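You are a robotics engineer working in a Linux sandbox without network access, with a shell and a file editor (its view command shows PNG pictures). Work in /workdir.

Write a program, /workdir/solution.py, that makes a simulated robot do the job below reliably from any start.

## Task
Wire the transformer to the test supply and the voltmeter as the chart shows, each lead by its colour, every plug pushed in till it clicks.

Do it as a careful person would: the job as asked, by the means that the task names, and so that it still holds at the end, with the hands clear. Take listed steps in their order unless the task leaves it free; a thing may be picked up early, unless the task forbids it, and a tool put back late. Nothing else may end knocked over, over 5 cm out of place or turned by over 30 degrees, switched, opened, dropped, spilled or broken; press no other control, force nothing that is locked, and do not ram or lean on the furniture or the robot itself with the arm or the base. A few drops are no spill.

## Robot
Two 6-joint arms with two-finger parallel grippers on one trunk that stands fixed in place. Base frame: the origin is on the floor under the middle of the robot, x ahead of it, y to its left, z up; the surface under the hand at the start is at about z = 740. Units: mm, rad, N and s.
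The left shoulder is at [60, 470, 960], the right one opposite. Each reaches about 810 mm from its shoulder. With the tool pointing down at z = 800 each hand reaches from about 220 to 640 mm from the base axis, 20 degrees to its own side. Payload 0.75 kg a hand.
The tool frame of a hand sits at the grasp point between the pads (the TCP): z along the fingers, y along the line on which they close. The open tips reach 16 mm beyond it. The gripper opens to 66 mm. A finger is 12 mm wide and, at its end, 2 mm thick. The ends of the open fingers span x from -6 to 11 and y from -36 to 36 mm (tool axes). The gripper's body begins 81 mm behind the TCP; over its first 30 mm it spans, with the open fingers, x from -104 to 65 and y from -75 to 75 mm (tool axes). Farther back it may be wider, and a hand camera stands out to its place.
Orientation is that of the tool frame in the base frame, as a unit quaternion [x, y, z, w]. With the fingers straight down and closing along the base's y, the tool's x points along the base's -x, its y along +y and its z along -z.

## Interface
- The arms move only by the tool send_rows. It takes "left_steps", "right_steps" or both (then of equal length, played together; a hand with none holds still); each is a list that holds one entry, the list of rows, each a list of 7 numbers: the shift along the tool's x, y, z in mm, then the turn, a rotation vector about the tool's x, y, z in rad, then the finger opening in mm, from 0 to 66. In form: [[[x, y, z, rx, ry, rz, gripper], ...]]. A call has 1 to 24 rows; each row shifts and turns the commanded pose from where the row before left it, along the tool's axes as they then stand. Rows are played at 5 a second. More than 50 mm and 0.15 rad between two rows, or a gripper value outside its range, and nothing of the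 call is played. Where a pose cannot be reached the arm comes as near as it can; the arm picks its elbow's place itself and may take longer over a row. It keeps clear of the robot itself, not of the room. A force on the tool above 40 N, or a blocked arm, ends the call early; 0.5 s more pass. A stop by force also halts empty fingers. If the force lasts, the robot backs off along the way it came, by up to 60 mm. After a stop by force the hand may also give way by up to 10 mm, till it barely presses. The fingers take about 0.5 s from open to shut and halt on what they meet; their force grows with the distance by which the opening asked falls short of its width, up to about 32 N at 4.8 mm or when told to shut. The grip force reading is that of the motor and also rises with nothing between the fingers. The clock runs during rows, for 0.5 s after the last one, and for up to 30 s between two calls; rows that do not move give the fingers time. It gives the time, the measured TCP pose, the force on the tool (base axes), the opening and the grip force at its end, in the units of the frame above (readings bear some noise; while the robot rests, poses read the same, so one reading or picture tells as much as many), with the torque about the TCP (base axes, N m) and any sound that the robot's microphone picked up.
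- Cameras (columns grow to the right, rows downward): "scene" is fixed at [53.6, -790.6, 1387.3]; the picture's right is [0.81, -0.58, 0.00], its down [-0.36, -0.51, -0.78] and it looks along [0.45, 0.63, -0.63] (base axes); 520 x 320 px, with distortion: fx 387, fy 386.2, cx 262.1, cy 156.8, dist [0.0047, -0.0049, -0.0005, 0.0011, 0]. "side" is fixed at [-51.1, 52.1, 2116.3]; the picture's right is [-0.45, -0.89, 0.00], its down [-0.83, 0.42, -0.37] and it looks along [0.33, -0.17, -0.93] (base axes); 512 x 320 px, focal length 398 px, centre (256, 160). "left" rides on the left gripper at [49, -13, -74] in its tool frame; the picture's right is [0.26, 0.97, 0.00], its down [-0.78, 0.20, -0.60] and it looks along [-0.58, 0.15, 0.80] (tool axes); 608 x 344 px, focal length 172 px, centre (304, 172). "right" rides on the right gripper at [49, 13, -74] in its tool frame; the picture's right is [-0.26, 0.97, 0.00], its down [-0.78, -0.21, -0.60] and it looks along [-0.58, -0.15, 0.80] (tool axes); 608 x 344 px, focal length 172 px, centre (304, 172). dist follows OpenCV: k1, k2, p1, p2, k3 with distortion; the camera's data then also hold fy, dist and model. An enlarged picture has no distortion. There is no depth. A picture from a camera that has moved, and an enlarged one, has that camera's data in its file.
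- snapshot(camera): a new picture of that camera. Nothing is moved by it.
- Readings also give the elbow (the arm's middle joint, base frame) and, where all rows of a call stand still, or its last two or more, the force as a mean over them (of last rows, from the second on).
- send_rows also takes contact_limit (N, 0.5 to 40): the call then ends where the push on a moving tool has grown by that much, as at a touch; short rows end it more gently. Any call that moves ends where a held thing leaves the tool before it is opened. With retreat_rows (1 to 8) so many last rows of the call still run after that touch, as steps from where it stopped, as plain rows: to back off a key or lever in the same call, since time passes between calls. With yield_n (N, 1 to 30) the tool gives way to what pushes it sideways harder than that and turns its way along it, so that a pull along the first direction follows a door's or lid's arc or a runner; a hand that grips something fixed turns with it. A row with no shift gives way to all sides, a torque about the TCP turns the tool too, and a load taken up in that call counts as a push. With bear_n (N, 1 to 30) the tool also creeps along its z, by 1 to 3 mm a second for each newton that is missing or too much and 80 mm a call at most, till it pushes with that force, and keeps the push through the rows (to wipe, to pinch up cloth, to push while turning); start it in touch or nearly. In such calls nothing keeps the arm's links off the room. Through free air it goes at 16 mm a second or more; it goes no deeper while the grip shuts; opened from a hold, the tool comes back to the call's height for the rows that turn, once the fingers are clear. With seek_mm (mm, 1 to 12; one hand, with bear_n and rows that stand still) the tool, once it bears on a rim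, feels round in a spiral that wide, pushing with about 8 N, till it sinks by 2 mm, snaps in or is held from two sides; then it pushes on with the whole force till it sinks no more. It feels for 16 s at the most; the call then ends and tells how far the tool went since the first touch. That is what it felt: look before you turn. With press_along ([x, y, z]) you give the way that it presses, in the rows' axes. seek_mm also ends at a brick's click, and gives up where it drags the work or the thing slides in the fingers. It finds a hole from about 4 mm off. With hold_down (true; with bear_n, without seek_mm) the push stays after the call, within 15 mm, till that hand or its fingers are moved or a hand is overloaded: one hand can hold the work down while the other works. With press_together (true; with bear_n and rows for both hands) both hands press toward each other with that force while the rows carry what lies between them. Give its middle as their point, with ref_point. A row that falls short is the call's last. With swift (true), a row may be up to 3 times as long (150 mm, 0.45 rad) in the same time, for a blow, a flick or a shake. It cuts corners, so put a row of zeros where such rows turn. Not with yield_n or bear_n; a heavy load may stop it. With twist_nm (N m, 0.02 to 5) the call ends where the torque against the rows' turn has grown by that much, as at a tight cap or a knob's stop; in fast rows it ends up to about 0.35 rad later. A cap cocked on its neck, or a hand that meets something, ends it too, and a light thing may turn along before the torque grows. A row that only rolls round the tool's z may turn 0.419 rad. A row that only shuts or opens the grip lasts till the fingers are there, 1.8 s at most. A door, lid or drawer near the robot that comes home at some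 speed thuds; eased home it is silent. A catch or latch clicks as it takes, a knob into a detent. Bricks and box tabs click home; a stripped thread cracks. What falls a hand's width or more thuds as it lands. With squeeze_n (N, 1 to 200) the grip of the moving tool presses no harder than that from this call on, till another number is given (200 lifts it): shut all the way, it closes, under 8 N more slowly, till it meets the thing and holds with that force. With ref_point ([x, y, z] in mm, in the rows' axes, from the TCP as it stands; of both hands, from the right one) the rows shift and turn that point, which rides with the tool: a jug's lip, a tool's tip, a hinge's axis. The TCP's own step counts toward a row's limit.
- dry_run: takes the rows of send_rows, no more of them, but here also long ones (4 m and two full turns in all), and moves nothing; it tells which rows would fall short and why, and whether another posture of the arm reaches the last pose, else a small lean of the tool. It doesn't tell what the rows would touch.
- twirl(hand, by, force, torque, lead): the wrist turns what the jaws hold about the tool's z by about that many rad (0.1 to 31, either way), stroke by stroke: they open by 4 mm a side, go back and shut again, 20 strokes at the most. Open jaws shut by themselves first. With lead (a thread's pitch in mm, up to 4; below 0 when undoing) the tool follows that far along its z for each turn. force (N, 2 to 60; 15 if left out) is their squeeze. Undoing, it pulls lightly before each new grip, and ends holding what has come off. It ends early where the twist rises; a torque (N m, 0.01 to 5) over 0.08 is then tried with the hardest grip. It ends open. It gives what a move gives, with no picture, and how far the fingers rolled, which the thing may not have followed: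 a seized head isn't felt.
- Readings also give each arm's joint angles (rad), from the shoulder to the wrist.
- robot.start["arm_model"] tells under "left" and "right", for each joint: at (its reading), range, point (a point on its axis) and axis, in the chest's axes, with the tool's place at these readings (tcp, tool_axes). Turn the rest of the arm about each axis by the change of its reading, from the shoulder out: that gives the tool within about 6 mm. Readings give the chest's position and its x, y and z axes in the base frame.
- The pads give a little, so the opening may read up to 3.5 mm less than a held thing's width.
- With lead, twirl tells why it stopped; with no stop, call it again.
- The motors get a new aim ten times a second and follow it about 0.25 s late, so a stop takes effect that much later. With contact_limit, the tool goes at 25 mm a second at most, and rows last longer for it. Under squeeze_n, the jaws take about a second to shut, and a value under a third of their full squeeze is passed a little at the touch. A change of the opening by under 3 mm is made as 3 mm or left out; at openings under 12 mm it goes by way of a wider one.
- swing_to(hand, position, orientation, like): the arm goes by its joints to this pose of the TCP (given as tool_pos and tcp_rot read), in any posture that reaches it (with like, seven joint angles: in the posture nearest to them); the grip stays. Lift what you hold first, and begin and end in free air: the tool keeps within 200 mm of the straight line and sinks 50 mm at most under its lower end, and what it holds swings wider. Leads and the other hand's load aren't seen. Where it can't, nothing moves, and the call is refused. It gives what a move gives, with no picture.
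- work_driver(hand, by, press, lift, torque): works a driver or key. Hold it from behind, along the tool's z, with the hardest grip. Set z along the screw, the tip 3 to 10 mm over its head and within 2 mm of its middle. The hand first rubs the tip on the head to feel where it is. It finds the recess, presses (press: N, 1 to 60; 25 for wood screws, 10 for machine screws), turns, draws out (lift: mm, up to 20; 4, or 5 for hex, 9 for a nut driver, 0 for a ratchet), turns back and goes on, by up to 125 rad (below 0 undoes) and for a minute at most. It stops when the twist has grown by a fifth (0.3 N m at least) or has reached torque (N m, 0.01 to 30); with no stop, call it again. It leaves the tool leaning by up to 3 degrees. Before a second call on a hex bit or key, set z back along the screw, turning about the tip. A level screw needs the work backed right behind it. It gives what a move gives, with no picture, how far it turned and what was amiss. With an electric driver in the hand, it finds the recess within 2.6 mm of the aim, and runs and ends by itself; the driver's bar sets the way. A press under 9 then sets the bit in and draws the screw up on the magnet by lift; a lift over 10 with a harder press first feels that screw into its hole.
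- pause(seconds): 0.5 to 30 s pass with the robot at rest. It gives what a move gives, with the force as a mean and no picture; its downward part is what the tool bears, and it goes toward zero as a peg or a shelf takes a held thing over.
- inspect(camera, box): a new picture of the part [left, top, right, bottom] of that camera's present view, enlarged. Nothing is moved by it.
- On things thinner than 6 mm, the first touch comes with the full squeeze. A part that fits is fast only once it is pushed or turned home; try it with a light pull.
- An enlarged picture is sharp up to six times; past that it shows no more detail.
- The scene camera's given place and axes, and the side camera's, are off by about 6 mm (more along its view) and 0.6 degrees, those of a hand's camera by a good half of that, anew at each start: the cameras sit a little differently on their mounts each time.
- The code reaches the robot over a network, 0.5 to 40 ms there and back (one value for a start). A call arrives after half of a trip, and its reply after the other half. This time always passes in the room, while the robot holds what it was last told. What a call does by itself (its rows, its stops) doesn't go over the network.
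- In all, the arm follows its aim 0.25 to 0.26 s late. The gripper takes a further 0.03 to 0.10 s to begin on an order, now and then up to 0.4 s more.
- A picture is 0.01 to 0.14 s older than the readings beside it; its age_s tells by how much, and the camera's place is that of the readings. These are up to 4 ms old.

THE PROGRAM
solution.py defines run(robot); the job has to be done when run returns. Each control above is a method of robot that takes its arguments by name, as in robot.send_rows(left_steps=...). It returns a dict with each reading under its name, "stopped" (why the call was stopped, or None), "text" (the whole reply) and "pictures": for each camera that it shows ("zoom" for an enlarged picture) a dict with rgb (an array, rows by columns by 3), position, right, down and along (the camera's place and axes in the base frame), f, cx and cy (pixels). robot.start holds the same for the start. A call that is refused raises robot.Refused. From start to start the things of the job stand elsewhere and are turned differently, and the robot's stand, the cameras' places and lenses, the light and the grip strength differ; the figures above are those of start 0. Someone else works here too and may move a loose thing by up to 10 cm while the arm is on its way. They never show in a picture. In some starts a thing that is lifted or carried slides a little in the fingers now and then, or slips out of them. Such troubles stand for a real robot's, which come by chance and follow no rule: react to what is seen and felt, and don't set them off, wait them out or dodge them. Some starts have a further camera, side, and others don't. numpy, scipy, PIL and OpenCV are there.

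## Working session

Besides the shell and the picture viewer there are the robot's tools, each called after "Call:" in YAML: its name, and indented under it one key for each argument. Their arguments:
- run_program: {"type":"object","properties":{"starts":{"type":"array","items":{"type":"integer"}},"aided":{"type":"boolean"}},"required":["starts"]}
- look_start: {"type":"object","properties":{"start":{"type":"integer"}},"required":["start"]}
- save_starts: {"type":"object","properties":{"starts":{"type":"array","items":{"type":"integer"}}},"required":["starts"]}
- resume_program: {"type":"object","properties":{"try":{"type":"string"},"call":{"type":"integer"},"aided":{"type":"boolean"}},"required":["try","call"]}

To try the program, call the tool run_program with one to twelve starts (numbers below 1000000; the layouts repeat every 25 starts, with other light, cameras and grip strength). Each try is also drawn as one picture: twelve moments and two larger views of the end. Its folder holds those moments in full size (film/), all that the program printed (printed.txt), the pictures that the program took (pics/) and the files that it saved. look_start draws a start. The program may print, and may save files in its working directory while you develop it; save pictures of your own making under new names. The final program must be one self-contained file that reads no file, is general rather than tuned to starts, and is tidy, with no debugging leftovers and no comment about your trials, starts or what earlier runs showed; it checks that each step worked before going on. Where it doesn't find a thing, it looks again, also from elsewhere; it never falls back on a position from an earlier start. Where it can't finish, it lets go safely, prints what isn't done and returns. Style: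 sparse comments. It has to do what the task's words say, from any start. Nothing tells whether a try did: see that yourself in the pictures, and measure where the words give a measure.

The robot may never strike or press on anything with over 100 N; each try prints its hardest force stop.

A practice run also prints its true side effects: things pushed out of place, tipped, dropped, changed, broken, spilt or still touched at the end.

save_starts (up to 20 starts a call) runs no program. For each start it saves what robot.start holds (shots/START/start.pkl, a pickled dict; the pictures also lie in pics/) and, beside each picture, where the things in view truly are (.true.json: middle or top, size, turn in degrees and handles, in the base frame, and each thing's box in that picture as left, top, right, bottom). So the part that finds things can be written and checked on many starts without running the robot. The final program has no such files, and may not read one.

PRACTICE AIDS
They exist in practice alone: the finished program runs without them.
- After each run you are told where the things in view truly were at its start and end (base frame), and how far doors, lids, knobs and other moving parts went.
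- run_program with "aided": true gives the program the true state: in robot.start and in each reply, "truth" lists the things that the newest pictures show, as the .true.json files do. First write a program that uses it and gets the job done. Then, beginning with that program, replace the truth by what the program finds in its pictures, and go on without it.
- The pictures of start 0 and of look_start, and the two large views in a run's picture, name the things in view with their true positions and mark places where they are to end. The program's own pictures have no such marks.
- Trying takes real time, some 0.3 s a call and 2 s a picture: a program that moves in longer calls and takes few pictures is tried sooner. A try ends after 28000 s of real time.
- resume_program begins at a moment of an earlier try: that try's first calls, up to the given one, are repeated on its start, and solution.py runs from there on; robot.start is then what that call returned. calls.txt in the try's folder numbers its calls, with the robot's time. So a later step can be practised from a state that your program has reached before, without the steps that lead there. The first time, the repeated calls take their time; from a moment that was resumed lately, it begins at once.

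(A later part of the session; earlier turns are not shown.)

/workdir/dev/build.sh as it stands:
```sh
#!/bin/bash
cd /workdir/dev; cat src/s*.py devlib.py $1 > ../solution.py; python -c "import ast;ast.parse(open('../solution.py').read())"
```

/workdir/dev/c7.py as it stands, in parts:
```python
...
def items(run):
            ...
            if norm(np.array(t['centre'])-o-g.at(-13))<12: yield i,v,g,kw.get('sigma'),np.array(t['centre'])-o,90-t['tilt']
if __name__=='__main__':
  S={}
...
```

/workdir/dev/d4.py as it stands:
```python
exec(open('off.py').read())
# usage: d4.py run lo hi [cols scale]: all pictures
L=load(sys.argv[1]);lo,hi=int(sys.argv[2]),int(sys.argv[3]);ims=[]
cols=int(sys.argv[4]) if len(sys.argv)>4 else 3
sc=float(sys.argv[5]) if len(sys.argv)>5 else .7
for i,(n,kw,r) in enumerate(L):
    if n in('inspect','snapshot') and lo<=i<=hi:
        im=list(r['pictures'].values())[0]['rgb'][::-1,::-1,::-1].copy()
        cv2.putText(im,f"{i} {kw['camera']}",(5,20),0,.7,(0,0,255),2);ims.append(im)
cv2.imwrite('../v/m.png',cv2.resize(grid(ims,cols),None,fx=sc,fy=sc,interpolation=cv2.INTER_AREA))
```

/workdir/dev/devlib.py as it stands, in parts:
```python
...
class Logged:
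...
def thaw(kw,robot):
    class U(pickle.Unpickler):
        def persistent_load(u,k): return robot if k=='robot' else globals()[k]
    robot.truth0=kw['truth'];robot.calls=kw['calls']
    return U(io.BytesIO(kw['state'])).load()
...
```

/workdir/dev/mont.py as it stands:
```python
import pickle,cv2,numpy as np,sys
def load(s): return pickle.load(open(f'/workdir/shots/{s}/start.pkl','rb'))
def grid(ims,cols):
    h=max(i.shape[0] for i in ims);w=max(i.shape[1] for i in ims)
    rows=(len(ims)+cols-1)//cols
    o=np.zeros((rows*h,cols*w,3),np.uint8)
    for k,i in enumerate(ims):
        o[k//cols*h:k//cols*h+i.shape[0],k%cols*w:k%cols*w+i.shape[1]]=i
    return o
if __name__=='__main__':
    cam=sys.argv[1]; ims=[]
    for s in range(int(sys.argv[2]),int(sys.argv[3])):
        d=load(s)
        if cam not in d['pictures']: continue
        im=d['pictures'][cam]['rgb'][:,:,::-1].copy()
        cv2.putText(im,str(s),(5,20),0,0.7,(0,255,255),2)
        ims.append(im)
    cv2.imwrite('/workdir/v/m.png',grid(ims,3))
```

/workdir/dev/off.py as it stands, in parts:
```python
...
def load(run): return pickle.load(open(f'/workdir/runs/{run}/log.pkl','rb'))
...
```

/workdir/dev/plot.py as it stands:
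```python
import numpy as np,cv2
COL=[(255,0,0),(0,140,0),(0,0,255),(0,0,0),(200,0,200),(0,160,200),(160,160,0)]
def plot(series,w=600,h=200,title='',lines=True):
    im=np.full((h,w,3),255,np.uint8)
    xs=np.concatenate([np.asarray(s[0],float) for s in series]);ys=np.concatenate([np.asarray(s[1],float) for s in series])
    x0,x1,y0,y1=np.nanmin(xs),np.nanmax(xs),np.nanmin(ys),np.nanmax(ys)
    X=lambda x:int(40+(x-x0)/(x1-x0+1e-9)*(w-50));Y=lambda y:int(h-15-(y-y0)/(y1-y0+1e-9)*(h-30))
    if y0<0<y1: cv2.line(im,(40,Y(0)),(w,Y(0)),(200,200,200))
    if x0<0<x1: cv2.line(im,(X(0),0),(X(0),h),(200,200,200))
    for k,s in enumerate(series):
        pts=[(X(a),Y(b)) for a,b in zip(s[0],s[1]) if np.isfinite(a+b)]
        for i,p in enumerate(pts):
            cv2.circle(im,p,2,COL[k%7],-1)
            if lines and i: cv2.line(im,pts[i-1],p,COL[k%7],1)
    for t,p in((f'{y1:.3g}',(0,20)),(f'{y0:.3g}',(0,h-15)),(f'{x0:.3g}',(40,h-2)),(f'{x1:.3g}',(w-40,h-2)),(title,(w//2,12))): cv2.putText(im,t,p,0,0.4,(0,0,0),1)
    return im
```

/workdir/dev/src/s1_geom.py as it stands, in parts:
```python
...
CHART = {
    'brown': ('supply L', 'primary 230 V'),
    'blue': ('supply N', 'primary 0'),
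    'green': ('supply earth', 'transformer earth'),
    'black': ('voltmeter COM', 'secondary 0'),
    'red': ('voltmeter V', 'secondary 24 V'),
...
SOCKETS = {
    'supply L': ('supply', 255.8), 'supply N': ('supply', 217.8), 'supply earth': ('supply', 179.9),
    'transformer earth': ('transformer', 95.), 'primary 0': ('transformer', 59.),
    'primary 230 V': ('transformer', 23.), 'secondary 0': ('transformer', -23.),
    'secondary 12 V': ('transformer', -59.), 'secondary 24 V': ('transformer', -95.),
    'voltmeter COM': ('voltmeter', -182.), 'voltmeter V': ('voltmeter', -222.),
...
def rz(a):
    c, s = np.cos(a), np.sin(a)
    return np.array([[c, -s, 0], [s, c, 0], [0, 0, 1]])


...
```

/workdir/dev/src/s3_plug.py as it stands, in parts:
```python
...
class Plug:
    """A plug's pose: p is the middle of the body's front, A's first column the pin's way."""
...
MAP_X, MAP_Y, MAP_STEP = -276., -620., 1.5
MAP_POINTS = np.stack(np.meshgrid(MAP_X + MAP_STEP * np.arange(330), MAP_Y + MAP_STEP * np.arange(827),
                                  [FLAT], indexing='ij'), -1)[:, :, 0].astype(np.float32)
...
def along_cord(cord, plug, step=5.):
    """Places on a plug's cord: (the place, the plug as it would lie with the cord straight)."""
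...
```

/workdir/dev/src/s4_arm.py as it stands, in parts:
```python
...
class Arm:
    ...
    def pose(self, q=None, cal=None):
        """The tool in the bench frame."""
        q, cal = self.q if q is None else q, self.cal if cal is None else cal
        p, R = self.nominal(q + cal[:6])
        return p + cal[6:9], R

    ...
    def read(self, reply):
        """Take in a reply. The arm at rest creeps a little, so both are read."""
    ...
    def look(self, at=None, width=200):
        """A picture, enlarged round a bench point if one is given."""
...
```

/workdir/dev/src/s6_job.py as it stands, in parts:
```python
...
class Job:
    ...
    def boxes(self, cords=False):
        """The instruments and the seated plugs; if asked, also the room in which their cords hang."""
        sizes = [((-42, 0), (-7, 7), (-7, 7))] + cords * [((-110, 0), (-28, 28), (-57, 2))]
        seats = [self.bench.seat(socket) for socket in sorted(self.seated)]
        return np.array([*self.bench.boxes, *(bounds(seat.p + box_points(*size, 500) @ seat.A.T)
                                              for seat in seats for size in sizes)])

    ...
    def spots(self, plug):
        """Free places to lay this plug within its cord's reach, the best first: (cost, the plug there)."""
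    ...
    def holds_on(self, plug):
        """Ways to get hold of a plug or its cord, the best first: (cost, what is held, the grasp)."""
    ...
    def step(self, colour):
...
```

View /workdir/v/m.png

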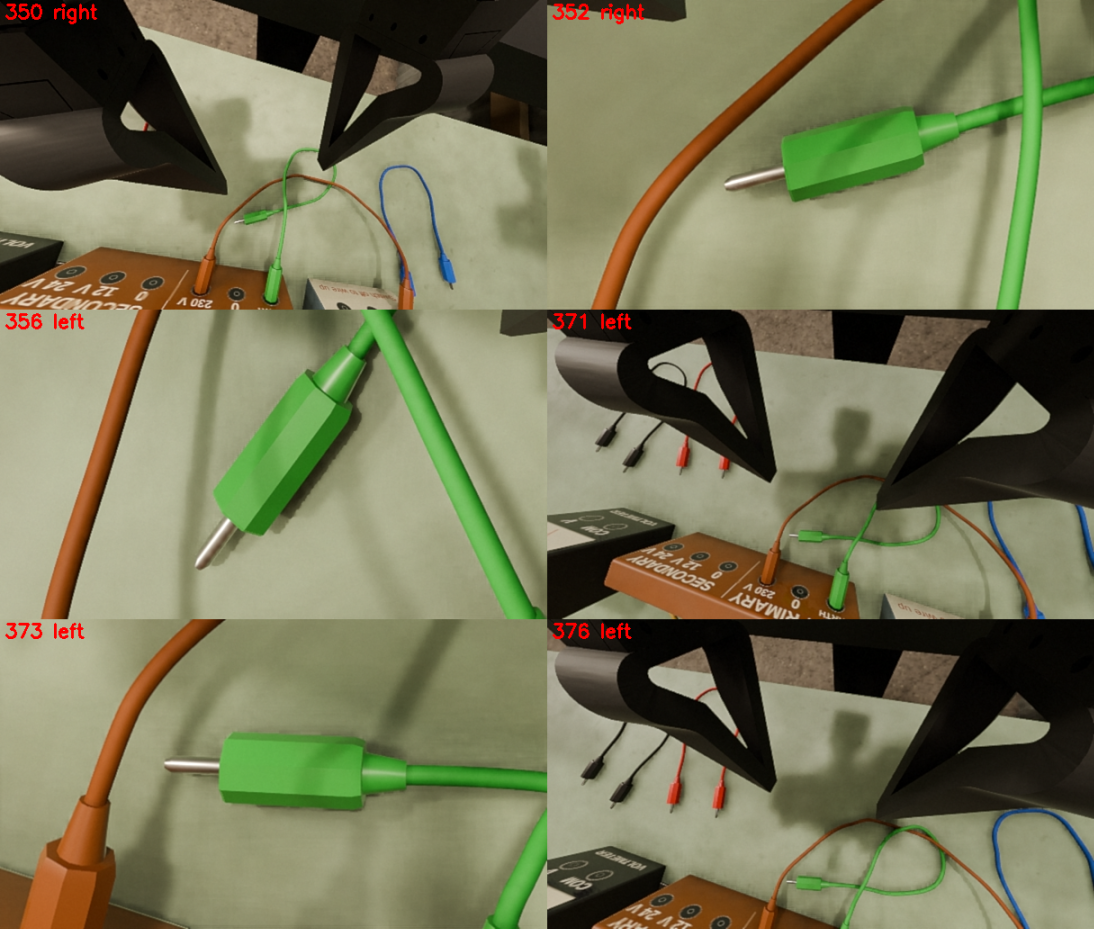

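```bash
cd /workdir/dev; cat off.py; cat src/s1_geom.py; python - <<'P'
exec(open('off.py').read())
L=load('024_start24')
print([(i,kw['name'],kw['calls']) for i,(n,kw,r) in enumerate(L) if n=='check'])
P
```

```text
import glob,pickle,sys,time
for f in sorted(glob.glob('/workdir/dev/src/s*.py')): exec(compile(open(f).read(),f,'exec'))
from mont import grid
from plot import plot
np.set_printoptions(precision=2,suppress=True,linewidth=220)
def load(run): return pickle.load(open(f'/workdir/runs/{run}/log.pkl','rb'))
class Fake:
    def __init__(s,L): s.start=L[0][2]
def lags(run):
    L=load(run);A={h:Arm(Fake(L),h) for h in('left','right')};cmd={h:None for h in A};out=[]
    for i,(n,kw,r) in enumerate(L):
        if n=='swing_to': h=kw['hand'];cmd[h]=(np.array(kw['position']),Rotation.from_quat(kw['orientation']).as_matrix());dq=None
        elif n=='send_rows':
            h='left' if 'left_steps' in kw else 'right'
            if cmd[h] is None: A[h].read(r);continue
            p,R=cmd[h];hist=[(p,R)]
            for row in kw[h+'_steps'][0]: p=p+R@row[:3];R=R@rot(np.array(row[3:6]));hist.append((p,R))
            cmd[h]=(p,R)
        else: continue
        a=A[h];a.cal[:]=0;q0=a.q.copy();a.read(r)
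        if r['stopped'] or 'as far' in r['text']: cmd[h]=None;continue
        aim=a.nearest(*cmd[h])
        if aim is None: continue
        out.append((i,n,h,a.q.copy(),a.q-q0,aim-a.q,np.array(r[h+'_force'])))
    return out
"""Wire the transformer to the test supply and the voltmeter.

Work is done in the bench frame: the origin lies on the table under the middle of the
transformer's panel, x runs into the panels, y to the left, z up.
"""
import itertools

import cv2
import numpy as np
from scipy.ndimage import gaussian_filter1d
from scipy.spatial.transform import Rotation

CHART = {
    'brown': ('supply L', 'primary 230 V'),
    'blue': ('supply N', 'primary 0'),
    'green': ('supply earth', 'transformer earth'),
    'black': ('voltmeter COM', 'secondary 0'),
    'red': ('voltmeter V', 'secondary 24 V'),
}

# Instrument fronts: socket -> (instrument, y)
SOCKETS = {
    'supply L': ('supply', 255.8), 'supply N': ('supply', 217.8), 'supply earth': ('supply', 179.9),
    'transformer earth': ('transformer', 95.), 'primary 0': ('transformer', 59.),
    'primary 230 V': ('transformer', 23.), 'secondary 0': ('transformer', -23.),
    'secondary 12 V': ('transformer', -59.), 'secondary 24 V': ('transformer', -95.),
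    'voltmeter COM': ('voltmeter', -182.), 'voltmeter V': ('voltmeter', -222.),
}
WANTED = {socket: colour for colour, sockets in CHART.items() for socket in sockets}
GROUPS = (('voltmeter V', 'voltmeter COM'), ('secondary 24 V', 'secondary 0'),
          ('primary 230 V', 'primary 0', 'transformer earth'), ('supply earth', 'supply N', 'supply L'))
SOCKET_Z = 48.
TABLE_Z = 740.

# Plug, along its axis from the front of its body
PIN, BODY, CONE, FLAT = 13.3, 30., 9.3, 6.47

X, Y, Z = np.eye(3)
rng = np.random.default_rng(0)


def rx(a):
    c, s = np.cos(a), np.sin(a)
    return np.array([[1, 0, 0], [0, c, -s], [0, s, c]])


def ry(a):
    c, s = np.cos(a), np.sin(a)
    return np.array([[c, 0, s], [0, 1, 0], [-s, 0, c]])


def rz(a):
    c, s = np.cos(a), np.sin(a)
    return np.array([[c, -s, 0], [s, c, 0], [0, 0, 1]])


def rot(v):
    return Rotation.from_rotvec(v).as_matrix()


def rotvec(R):
    return Rotation.from_matrix(R).as_rotvec()


def norm(v):
    return np.linalg.norm(v, axis=-1)


def unit(v):
    return v / (norm(v)[..., None] + 1e-12)


def ramp(x, lo, hi):
    return np.clip((x - lo) / (hi - lo), 0, 1)


def wrap(a):
    return (a + np.pi) % (2 * np.pi) - np.pi


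def hand_axes(tilt, yaw=0., roll=0.):
    """Fingers down and leaning forward by tilt, the camera in front (degrees)."""
    tilt, yaw, roll = np.radians([tilt, yaw, roll])
    return rz(yaw) @ rx(roll) @ ry(np.pi - tilt) @ rz(np.pi)

[(76, 'step', 59), (104, 'insert', 80), (118, 'push', 90), (165, 'step', 115), (192, 'insert', 136), (205, 'push', 145), (260, 'step', 174), (296, 'insert', 200), (308, 'push', 208), (347, 'step', 229), (369, 'step', 247), (386, 'step', 258), (403, 'step', 269), (420, 'step', 280), (437, 'step', 291), (465, 'insert', 312), (477, 'push', 320), (524, 'step', 345), (551, 'insert', 366), (565, 'push', 376), (602, 'step', 396), (631, 'insert', 418), (646, 'step', 430), (674, 'insert', 451), (702, 'push', 472), (737, 'step', 491), (764, 'insert', 512), (777, 'push', 521), (820, 'step', 544), (849, 'insert', 566), (861, 'push', 574), (904, 'step', 597), (931, 'insert', 618), (943, 'push', 626), (988, 'step', 650)]
```

```bash
cd /workdir/dev; cat > rp.py <<'P'
exec(open('off.py').read())
exec(open('devlib.py').read())
class End(Exception): pass
class Replay:
    class Refused(Exception): pass
    def __init__(s,L,i): s.L=L;s.i=i;s.start=L[0][2];s.stop=10**9
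    def __getattr__(s,name):
        def call(**kw):
            s.i+=1
            while s.L[s.i][2] is None: s.i+=1
            if s.L[s.i][0]!=name or s.i>s.stop: raise End(f'{s.i} {name} vs {s.L[s.i][0]}')
            return s.L[s.i][2]
        return call
def at(run,i):
    L=load(run);rp=Replay(L,i);r=Logged(rp);r.log+=[None]*i
    job,args=thaw(L[i][1],r)
    return job,args,rp,L
def draw_map(job,extra=()):
    im=np.full(MAP_POINTS.shape[:2]+(3,),220,np.uint8)
    C=dict(brown=(20,70,140),blue=(255,60,0),green=(0,170,0),black=(0,0,0),red=(0,0,255))
    for c,m in job.cords.items(): im[m]=C[c]
    im=cv2.resize(im,None,fx=2,fy=2,interpolation=0)
    px=lambda P:(int((P[1]-MAP_Y)/MAP_STEP*2),int((P[0]-MAP_X)/MAP_STEP*2))
    for lo,hi in job.boxes(): cv2.rectangle(im,px(lo),px(hi),(120,120,120),1)
    for c,ps in job.loose.items():
        for p in ps: cv2.arrowedLine(im,px(p.at(-30)),px(p.at(13)),(255,0,255),1)
    for P in extra: cv2.circle(im,px(P),3,(0,200,255),-1)
    return im[:480,250:1450][::-1,::-1].copy()
P
cat > e1.py <<'P'
exec(open('rp.py').read())
job,args,rp,L=at('024_start24',369)
try: job.step(*args)
except (End,Trouble) as e: print(e)
plug=job.loose['green'][0]
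pl=along_cord(job.cords['green'],plug)
print([(p,t.at(p).round()) for p,t in pl])
h=job.holds_on(plug);print(len(h),[(round(c,1),g.arm.side,g.tilt,g.skew,g.place,g.forward) for c,t,g in h[:10]])
print([(round(c,1),s.p) for c,s in job.spots(plug)[:10]])
cv2.imwrite('../v/m.png',draw_map(job,[t.at(p) for p,t in pl]))
P
python e1.py
```

```text
  see green [-39.2  50.1   6.4] -76 0.97 0.74 c0.2 E[-1.2 -0.2  0.4] y1 p-2/0 375
green [-39.  50.   6.] -76 c0.2 -> supply earth None t 236.8 376
the green plug cannot be brought within reach of supply earth
[(-49.3, array([-48.,  85.,   7.])), (-54.3, array([-49.,  90.,   7.])), (-59.3, array([-49.,  95.,   7.])), (-64.3, array([-50., 100.,   7.])), (-69.3, array([-51., 105.,   7.])), (-74.3, array([-52., 110.,   7.])), (-79.3, array([-52., 115.,   7.])), (-84.3, array([-53., 120.,   7.])), (-89.3, array([-53., 125.,   7.])), (-94.3, array([-53., 130.,   7.])), (-99.3, array([-54., 135.,   7.])), (-104.3, array([-54., 140.,   7.])), (-109.3, array([-54., 145.,   7.])), (-114.3, array([-55., 150.,   7.])), (-119.3, array([-57., 155.,   7.])), (-124.3, array([-58., 159.,   7.])), (-129.3, array([-60., 164.,   7.])), (-134.3, array([-62., 169.,   7.])), (-139.3, array([-64., 173.,   7.])), (-144.3, array([-66., 178.,   7.])), (-149.3, array([-68., 182.,   7.])), (-154.3, array([-71., 186.,   7.]))]
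2 [(np.float64(4.2), 'left', 30, 0, -149.3, True), (np.float64(4.8), 'left', 30, 25, -119.3, True)]
[(np.float64(1.1), array([-130.  ,   20.  ,    6.47])), (np.float64(1.2), array([-130.  ,    0.  ,    6.47])), (np.float64(1.3), array([-130.  ,   40.  ,    6.47])), (np.float64(1.3), array([-100.  ,  -40.  ,    6.47])), (np.float64(1.4), array([-50.  , 180.  ,   6.47])), (np.float64(1.5), array([-160.  ,   40.  ,    6.47])), (np.float64(1.5), array([-130.  ,  -20.  ,    6.47])), (np.float64(1.6), array([-160.  ,   60.  ,    6.47])), (np.float64(1.7), array([-160.  ,   20.  ,    6.47])), (np.float64(1.7), array([-100.  ,  -20.  ,    6.47]))]
```

View /workdir/v/m.png

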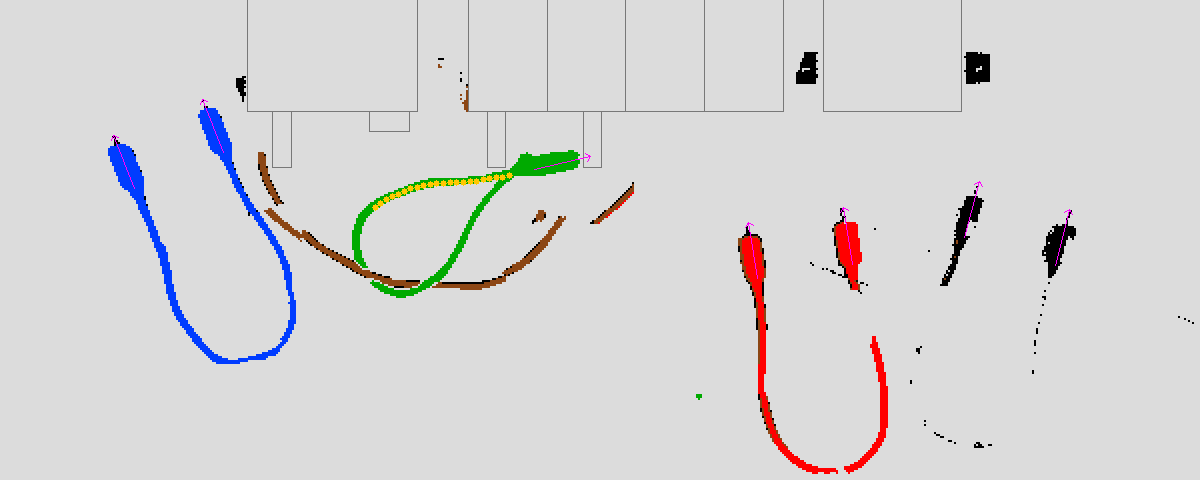

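```bash
cd /workdir/dev; cat exp9.py; cat > exp10.py <<'P'
def main(r):
    L=pickle.load(open('/workdir/runs/024_start24/log.pkl','rb'))
    job,args=thaw(L[347][1],r)
    line=Arm.line
    def seen(self,*a,**k):
        out=line(self,*a,**k)
        self.look(self.pose()[0]+16*self.pose()[1][:,2],330)
        r.inspect(camera='scene',box=[170,60,330,160])
        return out
    Arm.line=seen
    try: job.step(*args)
    except Trouble as e: print(e)
P
./build.sh exp10.py; python - <<'P'
import numpy as np
c=np.array([53.6,-790.6,1387.3]);R=np.array([[0.81,-0.58,0],[-0.36,-0.51,-0.78],[0.45,0.63,-0.63]])
d=R@(np.array([440,20,760])-c);print(262+387*d[:2]/d[2]-[0,105])
P
```

```text
def main(r):
    j,(a,hole,A)=thaw(pickle.load(open('/workdir/dev/ck.pkl','rb')),r)
    j.push(a,hole,A)
[205.6702258  134.34250206]
```

```bash
cd /workdir/dev; python - <<'P'
exec(open('off.py').read())
L=load('024_start24');p=L[0][2]['pictures']['scene']
R=np.array([p['right'],p['down'],p['along']]);d=R@(np.array([440,20,770])-p['position']);print(p['cx']+p['f']*d[0]/d[2],p['cy']+p['f']*d[1]/d[2],L[0][2]['pictures'].keys(),p['position'])
P
```

```text
262.02370605802344 180.13487031026875 dict_keys(['scene', 'right', 'left', 'side']) [ 209.9 -871.2 1115.5]
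```

```bash
cd /workdir/dev; sed -i 's/box=\[170,60,330,160\]/box=[215,145,315,207]/' exp10.py; ./build.sh exp10.py
```

```text
(no output)
```

Call:
resume_program:
  try: "024_start24"
  call: 229
  aided: true

```text
start 24: the program ran to its end; ended at 231 s after 27 calls; force stops 0; side effects: tw green lead a is still touched; tw green lead is still touched; picture: runs/025_start24/film.png
truly, at the start (base frame, mm): brown lead middle [327.0, 73.0, 743.0]; brown plug middle [417.0, 140.0, 746.0], turned -72.0 degrees; brown plug middle [439.0, 71.0, 746.0], turned -72.0 degrees; blue lead middle [394.0, 247.0, 743.0]; blue plug middle [479.0, 320.0, 746.0], turned -68.0 degrees; blue plug middle [506.0, 253.0, 746.0], turned -68.0 degrees; green lead middle [353.0, -70.0, 743.0]; green plug middle [437.0, 4.0, 746.0], turned -68.0 degrees; green plug middle [464.0, -62.0, 746.0], turned -68.0 degrees; black lead middle [330.0, -318.0, 743.0]; black plug middle [442.0, -313.0, 746.0], turned -107.0 degrees; black plug middle [422.0, -382.0, 746.0], turned -107.0 degrees; red lead middle [312.0, -203.0, 743.0]; red plug middle [412.0, -151.0, 746.0], turned -81.0 degrees; red plug middle [423.0, -222.0, 746.0], turned -81.0 degrees; rewound transformer middle [587.0, -50.0, 792.0], turned -90.0 degrees
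truly, at the end (base frame, mm): brown lead middle [422.0, 85.0, 763.0]; brown plug middle [506.0, 203.0, 788.0], turned -89.0 degrees; brown plug middle [507.0, -30.0, 788.0], turned -91.0 degrees; blue lead middle [394.0, 247.0, 743.0]; blue plug middle [479.0, 320.0, 746.0], turned -68.0 degrees; blue plug middle [506.0, 253.0, 746.0], turned -68.0 degrees; green lead middle [434.0, 88.0, 750.0]; green plug middle [462.0, 4.0, 747.0], turned -179.0 degrees; green plug middle [506.0, 41.0, 788.0], turned -88.0 degrees; black lead middle [330.0, -318.0, 743.0]; black plug middle [442.0, -313.0, 746.0], turned -107.0 degrees; black plug middle [422.0, -382.0, 746.0], turned -107.0 degrees; red lead middle [312.0, -203.0, 743.0]; red plug middle [412.0, -151.0, 746.0], turned -81.0 degrees; red plug middle [423.0, -222.0, 746.0], turned -81.0 degrees; rewound transformer middle [587.0, -50.0, 792.0], turned -90.0 degrees
```

```bash
cd /workdir/dev; head -c 1500 ../runs/025_start24/printed.txt | head -20; python - <<'P'
exec(open('off.py').read())
L=load('025_start24');ims=[]
for i,(n,kw,r) in enumerate(L):
    if n=='inspect' and i>10:
        im=list(r['pictures'].values())[0]['rgb'][...,::-1]
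        if kw['camera']!='scene': im=im[::-1,::-1]
        im=cv2.resize(im,(608,344));cv2.putText(im,f"{i} {kw['camera']}",(5,20),0,.7,(0,0,255),2);ims.append(im)
        print(i,[(np.round(t['centre']),round(t['yaw'])) for t in r['truth'] if t['name']=='green plug'])
cv2.imwrite('../v/m.png',cv2.resize(grid(ims[:12],4),None,fx=.7,fy=.7,interpolation=cv2.INTER_AREA))
P
```

```text
  see green [-66.4  62.8   6.5] -65 1.00 0.81 c0.0 E[-1.4  0.5  0.5] y-0 p0/0 7
green [-66.  63.   7.] -65 c0.0 -> supply earth ('left', 30, 24) t 213.9 8
  see green [-65.8  61.9   6.5] -66 0.94 0.89 c0.0 E[-0.9 -0.4  0.5] y-1 p2/0 11
  down 0 [ 1.3 -2.2  6.4] [-13.8  14.8  16.4]
the fingers do not get down to the green plug















14 [(array([454.,   9., 746.]), -155), (array([506.,  42., 788.]), -90)]
15 [(array([454.,   9., 746.]), -155), (array([506.,  42., 788.]), -90)]
17 [(array([456.,   9., 746.]), -159), (array([506.,  42., 788.]), -90)]
18 [(array([456.,   9., 746.]), -159), (array([506.,  42., 788.]), -90)]
21 [(array([458.,   9., 746.]), -175), (array([506.,  42., 788.]), -90)]
22 [(array([458.,   9., 746.]), -175), (array([506.,  42., 788.]), -90)]
24 [(array([458.,   8., 746.]), -177), (array([506.,  42., 787.]), -89)]
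25 [(array([458.,   8., 746.]), -177), (array([506.,  42., 787.]), -89)]
27 [(array([461.,   6., 746.]), -178), (array([506.,  41., 788.]), -88)]
28 [(array([461.,   5., 746.]), -178), (array([506.,  41., 788.]), -88)]
30 [(array([462.,   4., 747.]), -179), (array([506.,  41., 788.]), -88)]
31 [(array([462.,   4., 747.]), -179), (array([506.,  41., 788.]), -88)]
```

View /workdir/v/m.png

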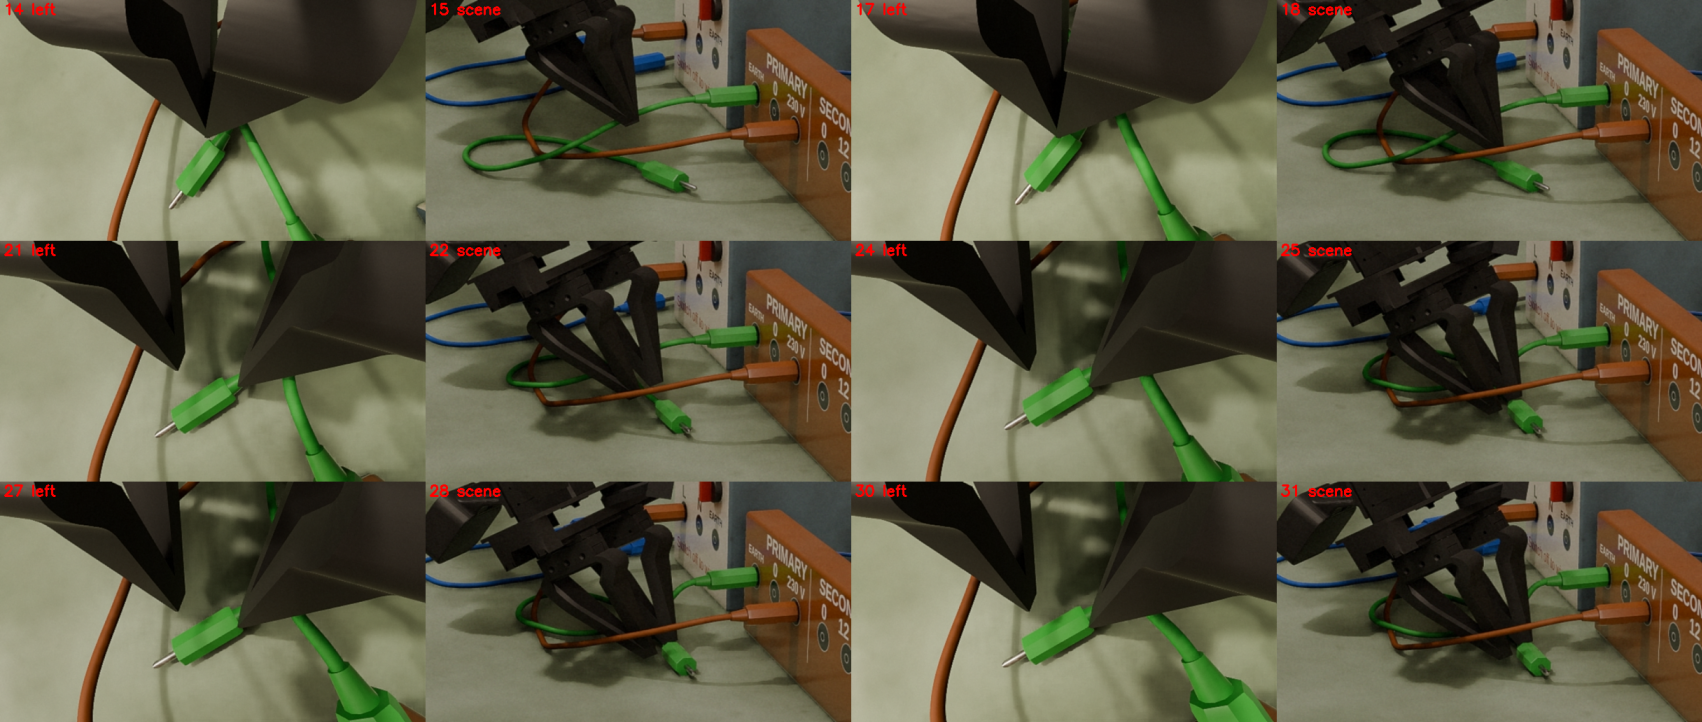

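```bash
cd /workdir/dev; ls ../shots | head -50 | tr '\n' ' '; ls ../shots/0 ../shots/0/pics; python - <<'P'
import json,glob
f=sorted(glob.glob('../shots/0/pics/*.true.json'))
print(open(f[0]).read()[:900])
P
```

```text
0 1 10 11 12 13 14 15 16 17 18 19 2 20 21 22 23 24 3 4 5 6 7 8 9 ../shots/0:
pics
start.pkl

../shots/0/pics:
000_left.json
000_left.png
000_left.true.json
000_right.json
000_right.png
000_right.true.json
000_scene.json
000_scene.png
000_scene.true.json
000_side.json
000_side.png
000_side.true.json
{"time_s": 0.0, "things": [{"name": "brown lead", "centre": [295.0, 93.0, 744.0], "corners": [[255.0, 137.0, 742.0], [236.0, 74.0, 742.0], [362.0, 35.0, 746.0], [384.0, 103.0, 748.0]], "top_z": 748.0, "box": [299, 0, 388, 109]}, {"name": "brown plug", "centre": [407.0, 96.0, 747.0], "size": [13.0, 13.0, 53.0], "yaw": -107.0, "tilt": 88, "foot_top_z": [740.0, 754.0], "box": [316, 107, 335, 131]}, {"name": "brown plug", "centre": [386.0, 28.0, 746.0], "size": [13.0, 13.0, 53.0], "yaw": -107.0, "tilt": 90, "foot_top_z": [740.0, 753.0], "box": [284, 84, 302, 111]}, {"name": "blue lead", "centre": [329.0, 166.0, 744.0], "corners": [[382.0, 238.0, 746.0], [267.0, 163.0, 746.0], [293.0, 113.0, 744.0], [417.0, 176.0, 746.0]], "top_z": 746.0, "box": [351, 40, 406, 134]}, {"name": "blue plug", "centre": [403.0, 250.0, 746.0], "size": [13.0, 13.0, 53.0], "yaw": -60.0, "tilt": 90, "foot_top_z": [740
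```

```bash
cd /workdir/dev; cat > lay.py <<'P'
exec(open('off.py').read())
import json
def layout(s):
    T={}
    for f in glob.glob(f'/workdir/shots/{s}/pics/*.true.json'):
        for t in json.load(open(f))['things']: T[(t['name'],tuple(np.round(t['centre'])))]=t
    T=list(T.values());tr=[t for t in T if 'transf' in t['name']][0];o=np.array(tr['centre'])+[-68,-3.5,0];o[2]=740
    out={c:[] for c in CHART}
    for t in T:
        if t['name'].endswith('plug'):
            A=rz(np.radians(t['yaw']+90));out[t['name'].split()[0]].append(Plug(t['name'].split()[0],np.array(t['centre'])-o+13.2*A[:,0],A))
    return out,o
if __name__=='__main__':
  C=dict(brown=(20,70,140),blue=(255,60,0),green=(0,170,0),black=(0,0,0),red=(0,0,255));ims=[]
  for s in range(25):
    im=np.full((150,420,3),235,np.uint8);px=lambda P:(int(210-P[1]*.45),int(12-P[0]*.45))
    lay,o=layout(s)
    for c,(a,b) in CHART.items():
        y0,y1=SOCKETS[a][1],SOCKETS[b][1];u=np.linspace(0,np.pi,40)
        cord=np.c_[-40-np.sqrt(21000-.25*(y1-y0)**2)*np.sin(u)**.6,y0+(y1-y0)*(1-np.cos(u))/2]
        cv2.polylines(im,[np.array([px(p) for p in [(0,y0),*np.nan_to_num(cord,nan=-40),(0,y1)]])],0,tuple(int(.25*v+.75*235) for v in C[c]),1)
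    for c,ps in lay.items():
        for p in ps: cv2.line(im,px(p.at(0)),px(p.at(-30)),C[c],5);cv2.line(im,px(p.at(13)),px(p.at(-150)),C[c],1)
        if len(ps)==2: cv2.line(im,px(ps[0].at(-150)),px(ps[1].at(-150)),C[c],1)
    cv2.line(im,(0,12),(420,12),(90,90,90),1);cv2.putText(im,f'{s} o={o[0]:.0f},{o[1]:.0f}',(2,140),0,.45,(0,0,0),1);cv2.rectangle(im,(0,0),(419,149),(0,0,0),1);ims.append(im)
  cv2.imwrite('../v/m.png',grid(ims,4))
P
python lay.py
```

```text
(no output)
```

View /workdir/v/m.png

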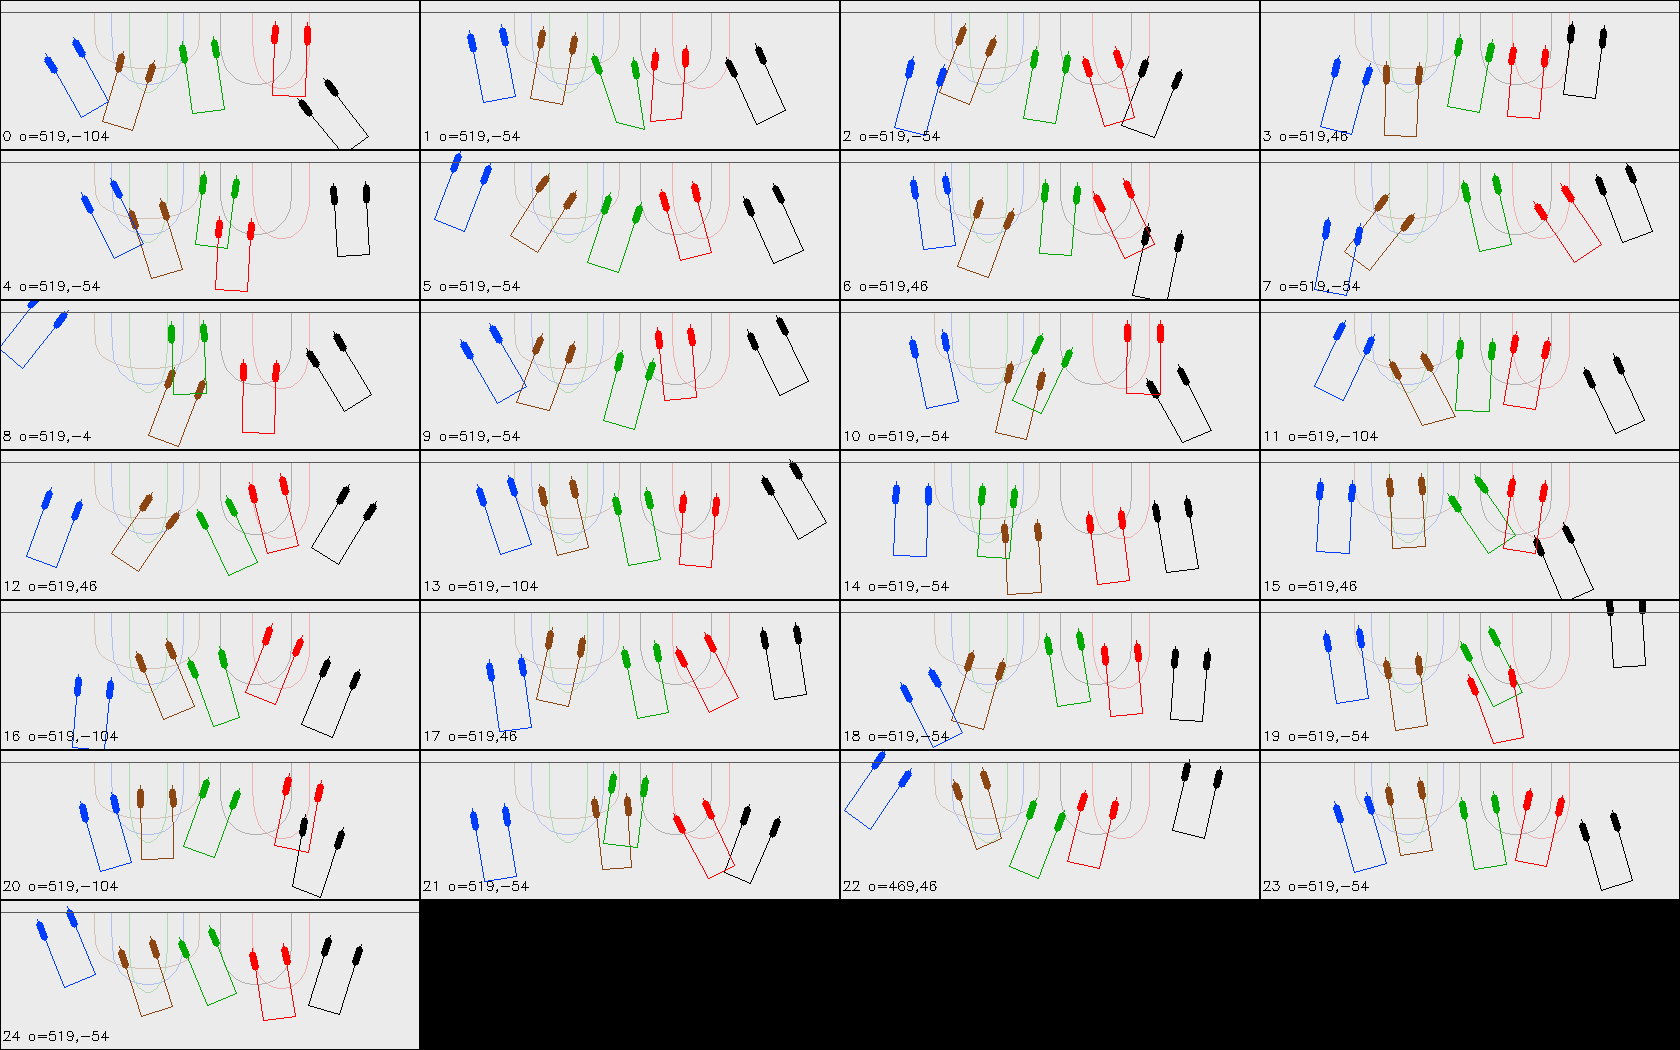

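```bash
cd /workdir/dev; grep -n -A14 "^red \[-109" ../runs/024_start24/printed.txt | cut -c1-200; python d4.py 024_start24 611 640 3 0.8; grep -n -A3 "^FINGER_TIP\|^FINGER_ROOT" src/s2_view.py; grep -n -A8 "^def finger(" src/s2_view.py
```

```text
114:red [-109.  -98.    7.] 9 c0.3 -> secondary 24 V ('right', 30, 0) t 410.3 611
115-  see red [-108.7  -98.1    6.3] 8 0.98 0.81 c0.0 E[-1.9 -0.6  0.3] y-1 p3/0 613
116-  down 0 [0.5 0.8 0.2] [ -7.5 -11.3   5.5]
117-  held [34.3  0.2 30.5] ax 30.4 0.9 0.84 0.85 E[-1.5 -0.8 -0.2] y-0 p-0/0 624
118-  held [35.2  0.2 29. ] ax 26.6 0.8 0.84 0.84 E[-1.8 -0.8  0.1] y-1 p4/0 628
119-  sight left False 50 331 [0. 0. 0.]
120-  held [27.8  0.2 28.3] ax 31.4 0.9 0.36 0.86 E[-7.7 -0.3  0.3] y-1 p-4/3 633
121-  sight right True 186 187 [-0.1  0.1 -0.2]
122-  held [27.8 -0.1 28.3] ax 31.4 0.5 0.28 0.38 E[-8.6 -0.7  0.1] y-0 p-4/3 635
123-TROUBLE the plug does not lie in the fingers as it should 636
124-  see red [ -95.2 -168.2    5.6] -12 1.00 0.76 c0.0 E[-1.4 -0.7 -0.4] y-1 p4/0 651
125-  see red [-105.6  -39.4    6.8] 6 0.99 0.82 c1.0 E[-1.8 -1.   0.8] y1 p-1/0 653
126-red [ -95. -168.    6.] -12 c0.0 -> secondary 24 V ('right', 30, 0) t 447.8 654
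127-  see red [ -95.6 -168.6    6.5] -11 0.99 0.87 c0.0 E[-1.8 -1.1  0.5] y-0 p4/0 656
128-  down 0 [-0.1  0.2 -0.1] [-10.1  -8.1   8.5]
5:FINGER_TIP = np.array([[8.5, 0, 16], [8.5, 2.7, 16], [-1, 0, 16], [-1, 2.7, 16],
6-                       [20, 0, -38], [20, 24, -38], [-20, 0, -38], [-20, 24, -38]])
7:FINGER_ROOT = np.array([[x, y, z] for x, z in ((21, -38), (31, -49), (29, -60), (22, -70),
8-                                               (-24, -58), (-20, -38)) for y in (0, 26)])
9-
10-
11:def finger(points, gap, side):
12-    return (points + [0, gap / 2, 0]) * [1, side, 1]
13-
14-
15-def sample(image, uv):
16-    shape = uv.shape[:-1]
17-    uv = uv.reshape(-1, shape[-1], 2).astype(np.float32)
18-    out = cv2.remap(image, uv, None, cv2.INTER_LINEAR, borderMode=cv2.BORDER_REPLICATE)
19-    return out.reshape(shape + image.shape[2:])
```

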